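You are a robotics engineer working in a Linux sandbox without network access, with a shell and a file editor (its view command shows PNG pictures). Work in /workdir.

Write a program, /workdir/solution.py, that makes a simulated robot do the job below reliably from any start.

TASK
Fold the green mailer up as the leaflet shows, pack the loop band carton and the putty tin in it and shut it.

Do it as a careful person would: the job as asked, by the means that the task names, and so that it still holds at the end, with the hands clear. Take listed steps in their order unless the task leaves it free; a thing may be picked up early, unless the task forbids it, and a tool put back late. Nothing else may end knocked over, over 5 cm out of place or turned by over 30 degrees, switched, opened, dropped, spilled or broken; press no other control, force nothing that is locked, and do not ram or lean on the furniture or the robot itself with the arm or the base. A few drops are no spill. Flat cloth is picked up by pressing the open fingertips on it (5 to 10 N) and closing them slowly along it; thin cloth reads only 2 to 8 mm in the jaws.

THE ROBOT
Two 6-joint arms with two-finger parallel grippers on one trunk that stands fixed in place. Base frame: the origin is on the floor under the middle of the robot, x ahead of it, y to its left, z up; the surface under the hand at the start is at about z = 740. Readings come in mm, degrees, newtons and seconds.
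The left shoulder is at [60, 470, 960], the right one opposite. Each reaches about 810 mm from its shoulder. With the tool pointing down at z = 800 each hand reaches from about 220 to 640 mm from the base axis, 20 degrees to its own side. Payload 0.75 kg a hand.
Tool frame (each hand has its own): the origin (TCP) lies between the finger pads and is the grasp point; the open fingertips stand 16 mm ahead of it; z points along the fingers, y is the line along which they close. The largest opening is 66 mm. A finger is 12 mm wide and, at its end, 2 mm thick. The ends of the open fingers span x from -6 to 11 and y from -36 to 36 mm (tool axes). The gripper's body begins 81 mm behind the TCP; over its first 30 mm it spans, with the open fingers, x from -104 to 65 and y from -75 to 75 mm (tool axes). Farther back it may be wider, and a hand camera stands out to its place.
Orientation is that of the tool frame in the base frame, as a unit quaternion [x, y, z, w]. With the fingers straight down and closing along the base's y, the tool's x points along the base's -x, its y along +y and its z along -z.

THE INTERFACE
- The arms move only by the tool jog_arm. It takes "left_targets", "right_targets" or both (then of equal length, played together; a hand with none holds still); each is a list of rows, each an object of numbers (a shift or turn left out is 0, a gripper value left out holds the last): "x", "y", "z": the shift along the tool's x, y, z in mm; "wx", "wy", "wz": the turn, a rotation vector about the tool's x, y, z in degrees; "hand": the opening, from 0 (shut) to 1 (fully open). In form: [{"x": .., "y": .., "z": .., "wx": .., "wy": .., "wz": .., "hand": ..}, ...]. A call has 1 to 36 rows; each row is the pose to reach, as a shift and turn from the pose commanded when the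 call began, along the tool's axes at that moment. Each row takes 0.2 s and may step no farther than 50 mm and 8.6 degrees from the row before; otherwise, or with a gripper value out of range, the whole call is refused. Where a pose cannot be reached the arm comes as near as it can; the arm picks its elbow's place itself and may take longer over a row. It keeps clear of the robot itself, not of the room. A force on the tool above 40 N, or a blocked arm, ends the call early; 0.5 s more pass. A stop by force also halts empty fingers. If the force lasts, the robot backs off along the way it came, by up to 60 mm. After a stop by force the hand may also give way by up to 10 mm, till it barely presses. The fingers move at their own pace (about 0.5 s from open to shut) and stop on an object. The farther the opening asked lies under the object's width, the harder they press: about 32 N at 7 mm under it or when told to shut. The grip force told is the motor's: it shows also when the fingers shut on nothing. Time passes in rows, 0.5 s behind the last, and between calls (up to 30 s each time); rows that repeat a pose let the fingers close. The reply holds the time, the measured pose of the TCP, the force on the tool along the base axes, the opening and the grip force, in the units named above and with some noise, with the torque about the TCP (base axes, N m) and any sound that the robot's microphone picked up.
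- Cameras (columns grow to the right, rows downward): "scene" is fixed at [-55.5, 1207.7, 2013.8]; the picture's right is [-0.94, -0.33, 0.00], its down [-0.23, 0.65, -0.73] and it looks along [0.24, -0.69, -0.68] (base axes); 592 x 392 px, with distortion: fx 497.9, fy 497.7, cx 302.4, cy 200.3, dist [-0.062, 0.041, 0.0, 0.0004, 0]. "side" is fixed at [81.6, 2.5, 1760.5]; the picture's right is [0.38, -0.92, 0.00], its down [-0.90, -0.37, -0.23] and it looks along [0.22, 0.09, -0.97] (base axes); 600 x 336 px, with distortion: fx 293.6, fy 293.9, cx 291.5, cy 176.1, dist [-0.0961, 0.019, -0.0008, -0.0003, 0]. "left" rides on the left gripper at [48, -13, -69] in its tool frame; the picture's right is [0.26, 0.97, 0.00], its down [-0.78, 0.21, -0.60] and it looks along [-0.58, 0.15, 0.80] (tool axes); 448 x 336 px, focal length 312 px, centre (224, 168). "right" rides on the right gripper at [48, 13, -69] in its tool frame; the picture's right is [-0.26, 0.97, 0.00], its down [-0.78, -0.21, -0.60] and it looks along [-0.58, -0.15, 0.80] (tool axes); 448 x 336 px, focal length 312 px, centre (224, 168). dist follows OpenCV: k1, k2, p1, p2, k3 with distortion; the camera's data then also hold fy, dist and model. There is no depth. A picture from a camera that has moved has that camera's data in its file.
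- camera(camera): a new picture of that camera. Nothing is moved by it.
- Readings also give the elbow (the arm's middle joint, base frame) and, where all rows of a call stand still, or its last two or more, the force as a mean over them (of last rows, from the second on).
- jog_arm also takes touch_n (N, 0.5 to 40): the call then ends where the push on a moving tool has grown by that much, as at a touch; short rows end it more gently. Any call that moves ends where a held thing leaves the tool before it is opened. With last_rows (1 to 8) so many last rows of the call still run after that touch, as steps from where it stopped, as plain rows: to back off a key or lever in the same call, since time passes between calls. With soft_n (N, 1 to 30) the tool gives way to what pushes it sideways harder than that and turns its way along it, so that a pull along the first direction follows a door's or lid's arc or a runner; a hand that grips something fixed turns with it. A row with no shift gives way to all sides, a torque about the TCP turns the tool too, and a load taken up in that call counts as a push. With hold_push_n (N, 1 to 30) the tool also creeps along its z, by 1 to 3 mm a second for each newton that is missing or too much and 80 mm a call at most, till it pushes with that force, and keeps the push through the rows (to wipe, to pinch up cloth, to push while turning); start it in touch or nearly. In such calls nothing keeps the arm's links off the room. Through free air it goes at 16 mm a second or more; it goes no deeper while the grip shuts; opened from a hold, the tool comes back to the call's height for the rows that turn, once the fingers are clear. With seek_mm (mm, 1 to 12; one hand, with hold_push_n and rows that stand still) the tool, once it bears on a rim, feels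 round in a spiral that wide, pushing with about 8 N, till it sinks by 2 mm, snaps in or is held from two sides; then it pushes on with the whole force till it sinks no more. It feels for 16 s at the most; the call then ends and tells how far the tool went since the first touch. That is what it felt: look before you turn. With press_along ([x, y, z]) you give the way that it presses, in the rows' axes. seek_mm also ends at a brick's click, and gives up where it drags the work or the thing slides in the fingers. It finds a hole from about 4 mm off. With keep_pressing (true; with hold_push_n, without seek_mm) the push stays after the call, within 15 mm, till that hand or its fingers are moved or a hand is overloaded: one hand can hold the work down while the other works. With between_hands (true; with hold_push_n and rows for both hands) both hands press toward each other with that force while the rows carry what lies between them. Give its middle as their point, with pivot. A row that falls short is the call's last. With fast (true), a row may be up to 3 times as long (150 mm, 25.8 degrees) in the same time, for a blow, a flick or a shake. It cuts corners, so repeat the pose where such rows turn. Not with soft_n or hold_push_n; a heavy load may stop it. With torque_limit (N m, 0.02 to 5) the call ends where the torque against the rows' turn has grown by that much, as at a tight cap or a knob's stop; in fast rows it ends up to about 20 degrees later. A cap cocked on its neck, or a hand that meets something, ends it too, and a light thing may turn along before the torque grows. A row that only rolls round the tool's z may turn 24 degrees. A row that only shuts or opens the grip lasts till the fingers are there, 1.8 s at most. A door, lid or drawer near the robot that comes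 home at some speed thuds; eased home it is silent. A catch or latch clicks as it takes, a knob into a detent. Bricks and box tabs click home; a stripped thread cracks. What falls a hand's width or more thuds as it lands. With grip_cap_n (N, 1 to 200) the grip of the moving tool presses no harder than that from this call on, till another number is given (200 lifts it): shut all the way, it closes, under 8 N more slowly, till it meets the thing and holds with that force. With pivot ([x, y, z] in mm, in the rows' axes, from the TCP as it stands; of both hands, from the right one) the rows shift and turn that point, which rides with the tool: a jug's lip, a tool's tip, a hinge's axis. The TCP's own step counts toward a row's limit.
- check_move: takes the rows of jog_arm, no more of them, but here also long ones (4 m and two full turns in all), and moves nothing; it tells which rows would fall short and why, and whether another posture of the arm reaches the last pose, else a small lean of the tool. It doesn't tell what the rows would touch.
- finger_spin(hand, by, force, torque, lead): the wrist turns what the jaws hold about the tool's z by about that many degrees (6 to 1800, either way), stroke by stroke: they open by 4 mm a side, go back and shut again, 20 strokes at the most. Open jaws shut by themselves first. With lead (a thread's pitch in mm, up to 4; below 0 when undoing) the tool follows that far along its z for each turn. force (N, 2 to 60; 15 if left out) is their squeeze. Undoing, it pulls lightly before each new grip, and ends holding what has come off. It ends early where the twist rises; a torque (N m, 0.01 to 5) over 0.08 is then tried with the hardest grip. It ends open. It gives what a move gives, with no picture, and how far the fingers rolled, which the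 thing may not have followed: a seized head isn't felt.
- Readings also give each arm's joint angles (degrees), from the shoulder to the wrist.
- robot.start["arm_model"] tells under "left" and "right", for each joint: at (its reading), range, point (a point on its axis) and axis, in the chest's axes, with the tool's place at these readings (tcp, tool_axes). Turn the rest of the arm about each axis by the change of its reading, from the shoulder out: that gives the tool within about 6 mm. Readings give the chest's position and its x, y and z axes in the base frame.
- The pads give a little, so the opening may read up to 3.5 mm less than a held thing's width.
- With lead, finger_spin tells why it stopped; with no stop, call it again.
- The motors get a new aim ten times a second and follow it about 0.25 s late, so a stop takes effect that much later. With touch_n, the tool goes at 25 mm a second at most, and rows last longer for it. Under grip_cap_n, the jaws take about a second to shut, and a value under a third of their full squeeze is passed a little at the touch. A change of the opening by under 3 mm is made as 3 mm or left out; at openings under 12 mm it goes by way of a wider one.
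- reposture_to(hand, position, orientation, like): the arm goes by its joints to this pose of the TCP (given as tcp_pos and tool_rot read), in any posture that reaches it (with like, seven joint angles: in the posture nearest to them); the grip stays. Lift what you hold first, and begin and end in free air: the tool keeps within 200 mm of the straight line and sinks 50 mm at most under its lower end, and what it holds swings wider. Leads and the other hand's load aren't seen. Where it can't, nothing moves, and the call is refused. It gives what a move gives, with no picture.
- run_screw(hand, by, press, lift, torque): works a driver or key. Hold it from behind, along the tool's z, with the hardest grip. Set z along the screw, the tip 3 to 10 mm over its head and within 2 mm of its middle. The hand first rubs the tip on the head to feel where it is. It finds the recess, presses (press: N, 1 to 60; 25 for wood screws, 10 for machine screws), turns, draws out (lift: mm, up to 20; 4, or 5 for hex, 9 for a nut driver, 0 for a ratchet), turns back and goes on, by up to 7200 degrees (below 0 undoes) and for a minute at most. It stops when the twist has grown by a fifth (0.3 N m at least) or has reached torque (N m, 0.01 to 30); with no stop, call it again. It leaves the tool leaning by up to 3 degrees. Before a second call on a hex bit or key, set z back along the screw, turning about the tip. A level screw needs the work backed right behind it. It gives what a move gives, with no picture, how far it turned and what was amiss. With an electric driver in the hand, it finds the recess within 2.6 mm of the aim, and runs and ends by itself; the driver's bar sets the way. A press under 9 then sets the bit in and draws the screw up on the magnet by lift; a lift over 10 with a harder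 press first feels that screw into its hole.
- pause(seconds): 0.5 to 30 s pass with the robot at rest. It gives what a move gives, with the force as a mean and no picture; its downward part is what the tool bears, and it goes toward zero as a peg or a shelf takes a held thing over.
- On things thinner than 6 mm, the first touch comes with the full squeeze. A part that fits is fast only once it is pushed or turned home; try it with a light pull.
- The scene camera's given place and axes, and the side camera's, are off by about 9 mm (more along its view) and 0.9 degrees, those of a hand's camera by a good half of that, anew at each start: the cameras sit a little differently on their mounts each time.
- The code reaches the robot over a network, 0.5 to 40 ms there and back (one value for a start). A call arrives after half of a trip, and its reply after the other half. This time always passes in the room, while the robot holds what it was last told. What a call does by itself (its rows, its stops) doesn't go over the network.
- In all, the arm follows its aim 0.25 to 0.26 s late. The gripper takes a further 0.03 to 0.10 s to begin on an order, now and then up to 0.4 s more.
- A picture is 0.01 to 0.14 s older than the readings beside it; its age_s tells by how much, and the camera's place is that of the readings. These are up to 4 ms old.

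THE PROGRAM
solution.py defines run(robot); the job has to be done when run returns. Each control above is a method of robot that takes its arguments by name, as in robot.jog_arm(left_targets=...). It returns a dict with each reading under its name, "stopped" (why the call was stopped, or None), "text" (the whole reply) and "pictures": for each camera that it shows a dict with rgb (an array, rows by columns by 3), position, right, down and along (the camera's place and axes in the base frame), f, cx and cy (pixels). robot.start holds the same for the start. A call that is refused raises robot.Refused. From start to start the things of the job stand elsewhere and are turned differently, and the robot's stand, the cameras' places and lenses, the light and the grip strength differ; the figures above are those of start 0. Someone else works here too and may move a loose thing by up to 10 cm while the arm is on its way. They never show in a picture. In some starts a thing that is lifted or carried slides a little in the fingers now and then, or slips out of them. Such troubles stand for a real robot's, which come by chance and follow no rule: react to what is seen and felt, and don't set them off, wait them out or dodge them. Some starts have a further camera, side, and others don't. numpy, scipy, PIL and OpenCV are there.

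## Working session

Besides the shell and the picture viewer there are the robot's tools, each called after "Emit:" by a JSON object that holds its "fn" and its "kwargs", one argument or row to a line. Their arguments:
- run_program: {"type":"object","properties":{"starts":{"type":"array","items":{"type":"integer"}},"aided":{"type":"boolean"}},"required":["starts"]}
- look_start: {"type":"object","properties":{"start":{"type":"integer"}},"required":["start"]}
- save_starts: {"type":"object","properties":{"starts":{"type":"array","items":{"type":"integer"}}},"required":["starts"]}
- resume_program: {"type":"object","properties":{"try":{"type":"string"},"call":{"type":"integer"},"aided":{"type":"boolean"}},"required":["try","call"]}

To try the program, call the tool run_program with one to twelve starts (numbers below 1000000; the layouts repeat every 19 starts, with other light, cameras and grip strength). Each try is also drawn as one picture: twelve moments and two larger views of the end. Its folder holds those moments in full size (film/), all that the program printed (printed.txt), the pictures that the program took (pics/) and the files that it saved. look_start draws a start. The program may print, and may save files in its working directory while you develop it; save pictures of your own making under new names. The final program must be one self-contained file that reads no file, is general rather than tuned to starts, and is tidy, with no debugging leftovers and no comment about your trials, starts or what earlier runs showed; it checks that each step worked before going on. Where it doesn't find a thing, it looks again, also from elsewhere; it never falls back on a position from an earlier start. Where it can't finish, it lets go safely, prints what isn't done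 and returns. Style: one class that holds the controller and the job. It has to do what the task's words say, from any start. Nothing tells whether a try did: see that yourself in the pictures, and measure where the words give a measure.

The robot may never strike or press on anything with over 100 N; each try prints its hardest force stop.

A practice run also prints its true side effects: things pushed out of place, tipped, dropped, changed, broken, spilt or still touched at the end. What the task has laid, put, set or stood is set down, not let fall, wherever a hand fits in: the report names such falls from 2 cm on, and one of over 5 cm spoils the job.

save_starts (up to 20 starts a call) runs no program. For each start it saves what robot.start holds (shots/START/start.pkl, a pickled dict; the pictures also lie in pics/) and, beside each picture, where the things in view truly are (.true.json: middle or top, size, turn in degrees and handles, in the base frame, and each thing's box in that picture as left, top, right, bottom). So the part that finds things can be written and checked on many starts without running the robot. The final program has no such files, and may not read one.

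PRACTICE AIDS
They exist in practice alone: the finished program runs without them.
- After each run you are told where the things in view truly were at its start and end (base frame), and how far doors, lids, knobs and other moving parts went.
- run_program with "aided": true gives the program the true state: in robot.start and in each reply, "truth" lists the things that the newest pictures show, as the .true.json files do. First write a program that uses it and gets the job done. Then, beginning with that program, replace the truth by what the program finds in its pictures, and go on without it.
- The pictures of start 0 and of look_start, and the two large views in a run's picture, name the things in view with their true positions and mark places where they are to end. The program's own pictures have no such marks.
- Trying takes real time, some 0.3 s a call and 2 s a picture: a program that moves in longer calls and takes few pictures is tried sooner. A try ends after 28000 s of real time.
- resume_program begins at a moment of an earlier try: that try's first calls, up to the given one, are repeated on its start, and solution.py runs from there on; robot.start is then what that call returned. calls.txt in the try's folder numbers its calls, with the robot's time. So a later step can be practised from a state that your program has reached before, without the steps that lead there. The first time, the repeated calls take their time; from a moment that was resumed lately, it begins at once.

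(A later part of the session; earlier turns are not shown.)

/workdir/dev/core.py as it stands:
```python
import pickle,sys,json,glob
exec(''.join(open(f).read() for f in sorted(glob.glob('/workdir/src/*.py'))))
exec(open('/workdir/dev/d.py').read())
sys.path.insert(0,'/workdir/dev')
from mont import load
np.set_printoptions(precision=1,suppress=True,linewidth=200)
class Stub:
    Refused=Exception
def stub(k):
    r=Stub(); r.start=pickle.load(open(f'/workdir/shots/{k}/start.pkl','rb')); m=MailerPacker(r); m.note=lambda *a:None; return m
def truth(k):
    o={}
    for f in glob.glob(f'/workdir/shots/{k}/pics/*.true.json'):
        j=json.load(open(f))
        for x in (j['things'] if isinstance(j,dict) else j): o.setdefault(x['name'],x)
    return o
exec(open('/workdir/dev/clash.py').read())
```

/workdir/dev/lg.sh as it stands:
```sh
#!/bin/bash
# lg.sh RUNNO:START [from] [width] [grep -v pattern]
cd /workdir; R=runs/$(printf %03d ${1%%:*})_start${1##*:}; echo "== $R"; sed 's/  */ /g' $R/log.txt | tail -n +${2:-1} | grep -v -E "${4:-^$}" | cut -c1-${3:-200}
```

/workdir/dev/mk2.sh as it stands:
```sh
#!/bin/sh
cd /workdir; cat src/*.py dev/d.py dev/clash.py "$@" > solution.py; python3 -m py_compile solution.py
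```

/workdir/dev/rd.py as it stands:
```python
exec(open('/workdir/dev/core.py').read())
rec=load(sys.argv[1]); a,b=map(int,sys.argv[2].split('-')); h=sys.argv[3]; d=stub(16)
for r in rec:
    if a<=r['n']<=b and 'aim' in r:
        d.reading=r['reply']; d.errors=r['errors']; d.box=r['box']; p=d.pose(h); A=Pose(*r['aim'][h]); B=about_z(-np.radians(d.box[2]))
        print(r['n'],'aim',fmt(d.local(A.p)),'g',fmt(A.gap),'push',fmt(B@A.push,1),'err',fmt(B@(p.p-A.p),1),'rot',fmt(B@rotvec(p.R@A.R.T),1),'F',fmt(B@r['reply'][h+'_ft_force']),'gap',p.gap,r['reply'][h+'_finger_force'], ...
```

```bash
cd /workdir; for s in 0 1 3 7 9 11; do bash dev/lg.sh 65:$s 0 260 | grep -E "==|leaned|seated|heard" | awk '{o=""; for(i=1;i<=NF;i++) if($i !~ /^(@|y-?[0-9]|t[0-9]|BW|FW|[LR][BFOL][EW]:)/) o=o" "$i; print o}' | sed -E 's/ (right r|left l) .*heard/ heard/' | cut -c1-110; done; python3 dev/rd.py 65:0 247-250 right;  python3 dev/rd.py 64:14 200-203 right
```

```text
 == runs/065_start0
 249 leaned 0 RIW:104.5 RWT:75.8
 250 leaned 0 RIW:103.2 RWT:77
 270 leaned 0 RIW:101.6 RWT:78.7
 271 heard: click, click RIW:100.9 RWT:79.5
 271 leaned 2 RIW:100.9 RWT:79.5
 276 seated 2 -2.15,-92.97,65.67 RIW:87.3 RWT:92
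 308 leaned 0 LIW:101.3 LWT:79 RIW:86.5 RWT:92.8
 309 heard: click, click LIW:100.9 LWT:79.5 RIW:86.5 RWT:92.8
 309 leaned 2 LIW:100.9 LWT:79.5 RIW:86.5 RWT:92.8
 314 seated 2 -3.01,93.04,67.31 LIW:99.5 LWT:79.8 RIW:86.6 RWT:92.8
 == runs/065_start1
 218 leaned 0 RIW:102.4 RWT:77.9
 219 heard: click, click RIW:100.9 RWT:79.5
 219 leaned 2 RIW:100.9 RWT:79.5
 224 seated 2 -2.60,-93.40,67.20 RIW:101 RWT:78.2
 243 leaned 0 RIW:97.8 RWT:81.5
 244 leaned 0 RIW:97.9 RWT:81.5
 277 heard: click, click LIW:100.8 LWT:79.5 RIW:98.3 RWT:80.9
 277 leaned 2 LIW:100.8 LWT:79.5 RIW:98.3 RWT:80.9
 282 seated 2 -4.41,92.97,66.70 LIW:99.1 LWT:80.1 RIW:98.3 RWT:80.9
 == runs/065_start3
 288 leaned 0 RIW:103.7 RWT:76.6
 289 leaned 0 RIW:102.4 RWT:77.9
 307 heard: click, click L:35.7 RIW:91.3 RWT:88
 333 leaned 0 L:70.1 RIW:90.2 RWT:90.3 TF:-83.9
 359 leaned 0 L:66.9 RIW:94.1 RWT:86.3
 == runs/065_start7
 244 leaned 0 RIW:102.3 RWT:78
 245 leaned 0 RIW:101 RWT:79.3
 265 leaned 0 RIW:102.1 RWT:78.2
 266 leaned 0 RIW:101.2 RWT:79.1
 286 heard: click, click RIW:100.9 RWT:79.5
 286 leaned 2 RIW:100.9 RWT:79.5
 291 seated 2 -5.85,-91.55,65.74 RIW:94.5 RWT:84.8
 310 leaned 0 RIW:95.4 RWT:85.1
 311 leaned 0 RIW:95.3 RWT:85.1
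 == runs/065_start9
 273 heard: click, click RIW:100.7 RWT:79.6
 273 leaned 2 RIW:100.7 RWT:79.6
 278 seated 2 -4.11,-90.39,66.61 RIW:101.2 RWT:78.1
 297 leaned 0 RIW:98.2 RWT:81
 298 leaned 0 RIW:99.1 RWT:81.2
 332 heard: click, click LIW:100.7 LWT:79.7 RIW:98.9 RWT:80.4
 332 leaned 2 LIW:100.7 LWT:79.7 RIW:98.9 RWT:80.4
 337 seated 2 -3.96,92.88,66.84 LIW:99.6 LWT:79.6 RIW:98.9 RWT:80.4
 == runs/065_start11
 255 leaned 0 RIW:103.7 RWT:76.6
 256 leaned 0 RIW:102.3 RWT:78
 276 heard: click, click RIW:100.4 RWT:80
 276 leaned 2 RIW:100.4 RWT:80
 281 seated 2 -4.79,-91.76,65.12 RIW:91.7 RWT:87.7
 300 leaned 0 RIW:90 RWT:89.4
 301 leaned 0 RIW:90.2 RWT:89.2
 334 heard: click, click LIW:100.9 LWT:79.5 RIW:91.3 RWT:88.1
 334 leaned 2 LIW:100.9 LWT:79.5 RIW:91.3 RWT:88.1
 339 seated 2 -4.45,93.33,66.99 LIW:98.5 LWT:80.8 RIW:91.3 RWT:88
 358 leaned 0 LIW:92.7 LWT:86.6 RIW:91.5 RWT:87.8
 359 leaned 0 LIW:93.6 LWT:86.9 RIW:91.5 RWT:87.8
247 aim -2,-94,24 g 39 push -0.0,-1.0,-0.3 err 0.6,2.4,1.5 rot 0.5,-0.4,-0.0 F -5,-8,4 gap 38.9 0.6  []
248 aim -2,-102,23 g 0 push 0.0,0.0,0.0 err -1.4,5.2,5.4 rot 0.2,-0.1,1.3 F 1,-0,-2 gap 14.9 31.9  []
249 aim -3,-104,22 g 0 push 0.0,0.0,0.0 err -1.1,5.4,5.2 rot -0.5,0.3,2.1 F -9,-15,10 gap 20.5 32.4  []
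250 aim -4,-105,22 g 0 push 0.0,0.0,0.0 err -0.2,4.3,4.9 rot -0.3,0.6,1.8 F -10,-18,10 gap 26.2 32.0  []
200 aim -2,-94,24 g 39 push -0.0,-1.0,-0.3 err 1.3,1.4,2.1 rot 0.2,-0.3,-0.2 F -5,-9,5 gap 39.6 0.7  []
201 aim -2,-102,23 g 0 push 0.0,0.0,0.0 err -0.4,5.6,5.2 rot 0.4,-0.1,1.3 F 4,9,-0 gap 15.4 30.8  []
202 aim -3,-104,22 g 0 push 0.0,0.0,0.0 err -0.3,5.2,5.3 rot -0.4,0.3,2.1 F -4,-5,8 gap 20.6 31.5  []
203 aim -4,-105,22 g 0 push 0.0,0.0,0.0 err 0.3,4.3,4.8 rot -0.3,0.6,1.9 F -8,-16,8 gap 26.4 30.9  ['heard: click, click']
```

```bash
cd /workdir; for s in 0 1 3 7 9 11; do bash dev/lg.sh 65:$s 0 260 | grep -E "==|crushed|back @|held|righted|LOC.*BW=|LOC.*FW=" | head -12| awk '{o=$1" "$2; for(i=3;i<=NF;i++) if($i ~ /^(BW|L:|FW|LBE=|LFE=|y-?[0-9])/) o=o" "$i; printf "%s | ", o} END{print ""}' ; done; bash dev/lg.sh 65:3 0 150 | awk '$1+0>=135 && $1+0<=215';  bash dev/lg.sh 65:1 0 300 | awk '$1+0>=366 && $1+0<=384' | sed 's/ [LR][BFOWIL][EWT][:=][-0-9.()]*//g'
```

```text
== runs/065_start0 | 134 crushed y-3 BW:146.6 L:9.3 | 140 back y0 BW:88.1 | 145 LOC BW=87(88) LBE=-34(-33) | 173 crushed y-4 BW:87.2 FW:147.3 | 180 LOC FW=92(92) LFE=-32(-31) | 192 held y0 BW:86.8 FW:86.5 | 198 held y0 BW:83.5 FW:86.5 | 218 held y0 BW:83.6 FW:88.4 | 224 held y0 BW:84.5 FW:88.3 | 230 righted y0 BW:91.7 FW:88.1 | 
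== runs/065_start1 | 115 crushed y-2 BW:147.5 L:9.6 | 121 back y0 BW:89.2 | 126 LOC BW=89(89) LBE=-44(-40) | 144 crushed y-2 BW:88.9 FW:147.4 | 151 LOC FW=91(91) LFE=-28(-27) | 163 held y0 BW:88.7 FW:85.9 | 169 held y0 BW:85.2 FW:86 | 189 held y0 BW:85.3 FW:87.4 | 195 held y0 BW:86.2 FW:87.5 | 201 righted y0 BW:90.9 FW:87.4 | 
== runs/065_start3 | 126 crushed y-2 BW:146.9 L:11.3 | 132 back y0 BW:89 | 137 LOC BW=88(89) LBE=-43(-36) | 182 LOC FW=-1(0) LFE=1(0) LBE=-42(-36) | 211 crushed y-8 BW:88.2 FW:148.4 | 218 LOC FW=92(93) LFE=-34(-34) LBE=-42(-36) | 230 held y0 BW:88 FW:85.9 | 236 held y0 BW:84.5 FW:86 | 256 held y-1 BW:84.5 FW:87.8 | 262 held y0 BW:84.2 FW:87.7 | 268 righted y0 BW:91.5 FW:87.6 | 
== runs/065_start7 | 130 crushed y-2 BW:147.4 L:10.8 | 136 back y0 BW:89 | 141 LOC BW=88(89) LBE=-44(-38) | 168 crushed y-4 BW:88.8 FW:147.6 | 175 LOC FW=91(91) LFE=-29(-29) | 187 held y0 BW:88.2 FW:85 | 193 held y-1 BW:84.5 FW:85.1 | 213 held y-1 BW:84.7 FW:86.6 | 219 held y-1 BW:85.8 FW:86.7 | 225 righted y-1 BW:91.6 FW:86.7 | 
== runs/065_start9 | 157 crushed y-1 BW:147.2 L:10 | 163 back y0 BW:88.9 | 168 LOC BW=88(88) LBE=-43(-38) | 196 crushed y-2 BW:88.2 FW:149.9 | 203 LOC FW=94(95) LFE=-40(-39) | 215 held y-1 BW:87.7 FW:85.2 | 221 held y-1 BW:84.7 FW:85.2 | 241 held y-1 BW:84.8 FW:88 | 247 held y0 BW:85 FW:87.9 | 253 righted y0 BW:91.1 FW:87.8 | 423 shut y-1 BW:90.6 FW:89.5 L:49.4 | 
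== runs/065_start11 | 130 crushed y-1 BW:147.2 L:9.6 | 136 back y0 BW:88.7 | 141 LOC BW=89(89) LBE=-41(-38) | 158 crushed y-2 BW:88.6 FW:148.4 | 165 LOC FW=92(93) LFE=-33(-33) | 177 held y1 BW:88.2 FW:86.1 | 183 held y0 BW:85.2 FW:86.2 | 203 held y1 BW:85.3 FW:88.1 | 209 held y1 BW:85.5 FW:88 | 215 righted y1 BW:91.4 FW:87.8 | 
137 LOC 407,2,0 d 0.6,0.7,0.1 sh 0.73 BW=88(89) LBE=-43(-36) LLW=-5(-4) RBE=-39(-36)
137 SNAP back
147 chink 5.00 @403,1,741 y0 t0 BW:88.8 RBE:-36
150 pry 5.91 11.32,4.42,0.12 @405,1,741 y-1 t0 BW:88.7 RBE:-36
158 chink 5.00 @405,1,741 y-1 t0 BW:88.7 RBE:-36
161 pry 8.27 11.79,4.10,0.63 @406,1,741 y-2 t0 BW:88.7 RBE:-35.9
168 chink 4.00 @407,0,741 y-2 t0 BW:88.6 RBE:-35.9
171 pry 10.25 11.44,3.96,1.24 @411,-1,741 y-4 t0 BW:88.4 RBE:-35.9
172 TROUBLE the front wall does not stand the edge of the card could not be lifted @411,-1,741 y-4 t0 BW:88.4 LBE:-35.9 RBE:-35.9
182 LOC 416,1,-4 d 0.4,-0.4,0.2 sh 0.77 FW=-1(0) LFE=1(0) LBE=-42(-36) RFE=4(1)
182 AGAIN the front wall does not stand
192 chink 5.00 @412,0,741 y-4 t0 BW:88.4 RBE:-35.9
195 pry 6.20 11.94,5.71,0.56 @415,0,741 y-5 t0 BW:88.3 FW:7.9 RBE:-35.9
202 chink 4.00 @415,0,741 y-6 t0 BW:88.3 FW:10.6 RBE:-35.9
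205 pry 13.74 0.94,2.68,-7.08 @418,0,743 y-7 t1 BW:88.3 FW:47.4 LLW:-3.5 RBE:-35.9
206 pried @418,0,741 y-7 t0 BW:88.3 FW:20.3 LBE:-35.9 RBE:-35.9
211 crushed @420,1,741 y-8 t0 BW:88.2 FW:148.4 LFE:-31 RBE:-35.9 RFE:-31
366 turned @400,-3,741 y0 t0 TF:95
372 LOC 401,-6,0 d 0.4,-0.9,0.1 sh 0.81 L=35(35) TF=56(57)
375 pushed 56.00,35.10,0 0.72,0.76,2.38 @400,-3,742 y0 t0 BW:91.2 FW:89.5 L:34 TF:59.2
376 pushed 80,40,2 2.31,-0.24,3.66 @400,-3,741 y0 t0 BW:91.2 FW:89.5 L:39.5 TF:79.5
377 pushed 100,45,4 1.00,-0.31,1.33 @400,-3,742 y0 t0 BW:90.8 FW:89.5 L:45.9 TF:101.2
378 pushed 120,50,4.50 3.81,-0.34,5.21 @400,-3,741 y0 t0 BW:90.7 FW:89.5 L:47.5 TF:121.6
379 pushed 120,58,3.50 3.64,-0.40,6.53 @400,-3,741 y0 t0 BW:90.6 FW:89.5 L:54.8 TF:121.8
380 pushed 114,66.50,2.50 3.28,-1.31,5.38 @400,-3,742 y0 t0 BW:90.6 FW:89.5 L:63.5 TF:115.8
381 opened @400,-3,741 y0 t0 BW:91.2 FW:89.9 L:61.4 TF:101.3
383 shut l -54,-30,46 e 17.9,-4.0,42.6 F -1,2,-0 g57 stopped in row 10 (left hand): the force on the tool passed its limit at 40 N (the readings are from after the @401,-4,741 y0 t0 BW:91.2 FW:90.9 L:61.2 TF:104.5
383 TROUBLE the lid is not shut a hand met something on its way @401,-4,741 y0 t0 BW:91.2 FW:90.9 L:61.2 TF:104.5
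```

```bash
cd /workdir; for s in 0 1 3 7 9 11; do bash dev/lg.sh 65:$s 0 260 | grep -E "==|chink|pry " | awk '{o=$1" "$2" "$3; if($2=="pry") o=o" ov"substr($4,1,5); for(i=3;i<=NF;i++) if($i ~ /^(FW|LLW|ROW|LOW):/ && $i !~ /:8[0-9]/) o=o" "$i; printf "%s | ", o} END{print ""}' | sed 's/\.00//g; s/chink/c/g'; done; python3 dev/rd.py 65:3 139-151 left | cut -c1-110;  python3 dev/rd.py 65:1 128-138 left | cut -c1-110
```

```text
== runs/065_start0  | 105 c 3 | 108 pry 4.71 ov-2.92 | 115 c 4 | 118 pry 4.81 ov0.89, LLW:44.5 | 155 c 5 | 158 pry 6.75 ov12.69 FW:10.7 | 164 c 3 FW:13.2 | 167 pry 15.70 ov0.56, FW:48.5 LLW:-2.6 | 239 c 5 LLW:-4.4 | 242 pry 6.05 ov-0.97 LLW:-4.4 ROW:47.6 | 298 c 5 | 301 pry 7.33 ov0.69, LLW:-4.4 LOW:47.7 | 
== runs/065_start1  | 87 c 3 | 90 pry 4.37 ov-2.31 LLW:3.6 | 96 c 3 LLW:6.1 | 99 pry 5.71 ov-0.77 LLW:48.2 | 135 c 4 | 138 pry 8.05 ov-3.83 FW:37.1 | 208 c 3 LLW:-5.4 | 211 pry 5.22 ov-1.27 LLW:-5.4 ROW:46.8 | 267 c 5 | 270 pry 6.68 ov-0.47 LLW:-5.3 LOW:47 | 
== runs/065_start3  | 107 c 3 | 110 pry 5.50 ov0.42, LLW:45.6 | 147 c 5 | 150 pry 5.91 ov11.32 | 158 c 5 | 161 pry 8.27 ov11.79 | 168 c 4 | 171 pry 10.25 ov11.44 | 192 c 5 | 195 pry 6.20 ov11.94 FW:7.9 | 202 c 4 FW:10.6 | 205 pry 13.74 ov0.94, FW:47.4 LLW:-3.5 | 278 c 6 LLW:-6.9 | 281 pry 5.87 ov-0.48 ROW:48 | 
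== runs/065_start7  | 102 c 4 | 105 pry 5.65 ov-2.80 LLW:5.3 | 111 c 3 LLW:7.7 | 114 pry 7.61 ov-1.53 LLW:47.1 | 150 c 4 | 153 pry 7.03 ov9.83, FW:2.3 | 159 c 3 FW:4.2 | 162 pry 10.57 ov-3.25 FW:39.8 | 234 c 5 LLW:-5.7 | 237 pry 5.81 ov0.52, ROW:47.8 | 
== runs/065_start9  | 138 c 5 | 141 pry 5.20 ov-0.11 LLW:46.6 | 177 c 4 | 180 pry 5.78 ov11.29 | 187 c 4 | 190 pry 6.83 ov-4.45 FW:37.8 | 263 c 6 LLW:-5.4 | 266 pry 5.13 ov0.19, LLW:-5.4 ROW:47.1 | 322 c 6 | 325 pry 6.89 ov0.36, LLW:-5.4 LOW:46.7 | 
== runs/065_start11  | 101 c 5 | 104 pry 5.15 ov-3.46 LLW:3.5 | 111 c 4 LLW:6.1 | 114 pry 6.59 ov-1.04 LLW:47.3 | 149 c 3 | 152 pry 6.07 ov-4.18 FW:37 | 224 c 5 LLW:-6.2 | 227 pry 4.98 ov0.02, ROW:46.8 | 324 c 5 | 327 pry 8.14 ov0.54, LLW:-6.1 LOW:38.1 | 
139 aim -96,-30,76 g 66 push 0.0,0.0,0.0 err -0.8,-0.7,-0.5 rot 0.2,0.2,0.1 F -7,16,0 gap 65.5 0.0  []
140 aim -96,-30,76 g 66 push 0.0,0.0,0.0 err -0.6,-0.9,-0.4 rot 0.2,-0.0,0.1 F -6,14,1 gap 65.5 0.0  []
141 aim -96,-30,14 g 66 push 0.0,0.0,0.0 err 0.6,-0.9,0.7 rot -0.1,-0.2,0.2 F 2,-3,4 gap 65.5 0.1  []
142 aim -96,-30,6 g 66 push 0.0,0.0,-2.0 err 0.3,-0.3,-0.7 rot -0.0,-0.1,0.2 F 3,-8,7 gap 65.5 0.0  []
143 aim -92,-30,5 g 66 push 4.0,0.0,0.0 err 1.4,0.2,0.8 rot 0.1,-0.0,0.1 F -11,18,4 gap 66.0 0.8  []
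144 aim -90,-30,8 g 66 push 4.0,0.0,0.0 err 0.1,-0.3,-1.7 rot 0.1,-0.0,-0.2 F -2,-2,-6 gap 66.0 1.1  []
145 aim -90,-30,9 g 66 push 4.0,0.0,0.0 err 0.1,-0.1,-2.4 rot 0.2,-0.1,-0.1 F -2,-4,-8 gap 66.0 1.0  []
146 aim -90,-30,10 g 66 push 4.0,0.0,0.0 err 0.2,-0.0,-2.2 rot 0.3,0.0,0.0 F -5,0,-8 gap 66.0 0.6  []
147 aim -96,-30,9 g 66 push 0.0,0.0,0.0 err 0.4,-1.0,-0.3 rot 0.0,-0.1,0.2 F 8,-21,-6 gap 65.5 0.1  []
148 aim -97,-30,11 g 66 push 0.0,0.0,-2.0 err -1.7,-1.1,-0.5 rot 0.2,-0.1,-0.4 F 3,-10,7 gap 65.3 0.1  []
149 aim -93,-30,10 g 66 push 4.0,0.0,0.0 err 1.9,1.5,0.9 rot 0.1,-0.1,0.0 F -9,13,4 gap 66.0 1.3  []
150 aim -74,-29,55 g 66 push 3.0,0.0,0.0 err 11.2,5.1,0.4 rot -0.0,-0.5,1.1 F 1,-1,-7 gap 65.5 0.0  []
151 aim -107,-30,42 g 66 push 0.0,0.0,0.0 err 2.1,-0.6,0.6 rot -0.1,0.0,0.2 F 6,-19,-5 gap 65.5 0.1  []
128 aim -96,-30,76 g 66 push 0.0,0.0,0.0 err -3.1,-0.4,1.4 rot -0.0,-0.0,-0.2 F -7,15,2 gap 65.8 0.0  []
129 aim -96,-30,76 g 66 push 0.0,0.0,0.0 err -3.0,-0.5,1.5 rot -0.0,-0.0,-0.2 F -5,13,1 gap 65.8 0.1  []
130 aim -96,-30,14 g 66 push 0.0,0.0,0.0 err -2.5,-2.0,0.2 rot -0.1,0.0,-0.5 F -2,2,3 gap 65.8 0.0  []
131 aim -96,-30,6 g 66 push 0.0,0.0,-2.0 err -2.7,-1.2,-0.3 rot -0.1,0.0,-0.2 F 1,-3,4 gap 65.8 0.1  []
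132 aim -92,-30,5 g 66 push 4.0,-0.0,0.0 err 1.5,2.2,-0.3 rot 0.4,0.1,-0.2 F -11,19,4 gap 66.0 0.7  []
133 aim -90,-28,9 g 66 push 4.0,-0.0,0.0 err 0.8,0.9,-1.2 rot 0.1,-0.0,0.0 F 6,-21,-7 gap 66.0 1.3  []
134 aim -90,-28,10 g 66 push 4.0,-0.0,0.0 err 1.5,1.7,-1.4 rot 0.2,-0.1,0.2 F 5,-21,-8 gap 66.0 1.0  []
135 aim -96,-30,9 g 66 push 0.0,0.0,0.0 err 0.3,2.7,-0.1 rot 0.5,0.1,0.1 F -2,8,-2 gap 65.8 0.0  []
136 aim -97,-30,11 g 66 push 0.0,0.0,-2.0 err -0.4,0.5,-0.9 rot -0.0,0.1,-0.1 F -2,5,6 gap 65.5 0.1  []
137 aim -93,-30,9 g 66 push 4.0,-0.0,0.0 err 4.0,1.4,0.6 rot 0.3,-0.1,-0.6 F -10,18,5 gap 66.0 0.8  []
138 aim -71,-28,55 g 66 push 3.0,-0.0,0.0 err -3.7,1.9,-7.0 rot 0.8,0.5,-0.4 F -4,1,-10 gap 66.0 0.8  []
```

```bash
cd /workdir; wc src/*.py dev/*.py | tail -60; cat dev/go.sh; cat dev/job.py; cat dev/cfg.py
```

```text
     4     11    199 dev/e34.py
     5     13    163 dev/e35.py
    18     59   1258 dev/e36.py
    34    114   2040 dev/e4.py
    41    180   2356 dev/e5.py
    14     40    743 dev/e6.py
    26     64   1468 dev/e7.py
    32     77   1771 dev/e8.py
    31     65   1667 dev/e9.py
     7     38    477 dev/ed.py
    69    298   5293 dev/fake.py
    14     60   1024 dev/fing1.py
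    29    104   2068 dev/fing2.py
    25     78   1398 dev/fit1.py
     6     26    298 dev/fit10.py
    30     87   2030 dev/fit2.py
    39    114   2520 dev/fit3.py
    38    170   2185 dev/fit4.py
    42    183   2676 dev/fit5.py
    34    119   1860 dev/fit6.py
    24     97   1587 dev/fit7.py
    45    191   2943 dev/fit8.py
    19     94   1398 dev/fit9.py
    17     60    857 dev/geo1.py
    33    152   1770 dev/h.py
    14     84   1107 dev/it.py
     8     33    328 dev/job.py
    28     91   1612 dev/kin.py
   109    427   5702 dev/lib.py
    10     36    376 dev/mf.py
    32    148   1693 dev/mont.py
    86    518   4942 dev/p1.py
   291   1643  15380 dev/p2.py
    36    168   1762 dev/p3.py
    25     76   1476 dev/plat.py
     6     36    651 dev/rd.py
    17     35    865 dev/rect.py
     6     50    558 dev/res.py
    25     90   1363 dev/t1.py
    17    104    954 dev/t10.py
     7     16    396 dev/t11.py
    15     56    820 dev/t2.py
    16     44   1029 dev/t20.py
    14     54    701 dev/t3.py
    21     69    963 dev/t4.py
    20     69    820 dev/t5.py
    10     36    523 dev/t6.py
    16     44    810 dev/t7.py
    13     75    805 dev/t8.py
    19     65   1172 dev/t9.py
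    22     66   1067 dev/tf.py
    13     50    805 dev/tf2.py
    13     40    836 dev/tq.py
    21     67   1118 dev/tq2.py
    11     48    635 dev/tr.py
    11     38    691 dev/v1.py
     9     48    695 dev/v2.py
    58    157   4137 dev/vis0.py
    27    148   2196 dev/vt.py
  4020  20023 227696 total
#!/bin/sh
# dev/go.sh [RUN SNAP] [STOP]
cd /workdir
if [ $# -ge 2 ]; then echo "RESUME=('$1','$2'); STOP='$3'"; else echo "RESUME=None; STOP='$1'"; fi > dev/cfg.py
sh dev/mk2.sh dev/h.py dev/job.py dev/cfg.py
def main(d):
    d.hide=()
    names=[n for n,_ in Dev.stages(d)]; first=0
    if RESUME: start(d,*RESUME); first=names.index(RESUME[1])+1
    for name,step in d.stages()[first:]:
        d.tag=name; step(); d.snap(name)
        if name=='cal': d.tsum(); d.off=0 if d.tbox is None else d.box-d.tbox
        if name==STOP: break
RESUME=None; STOP=''
```

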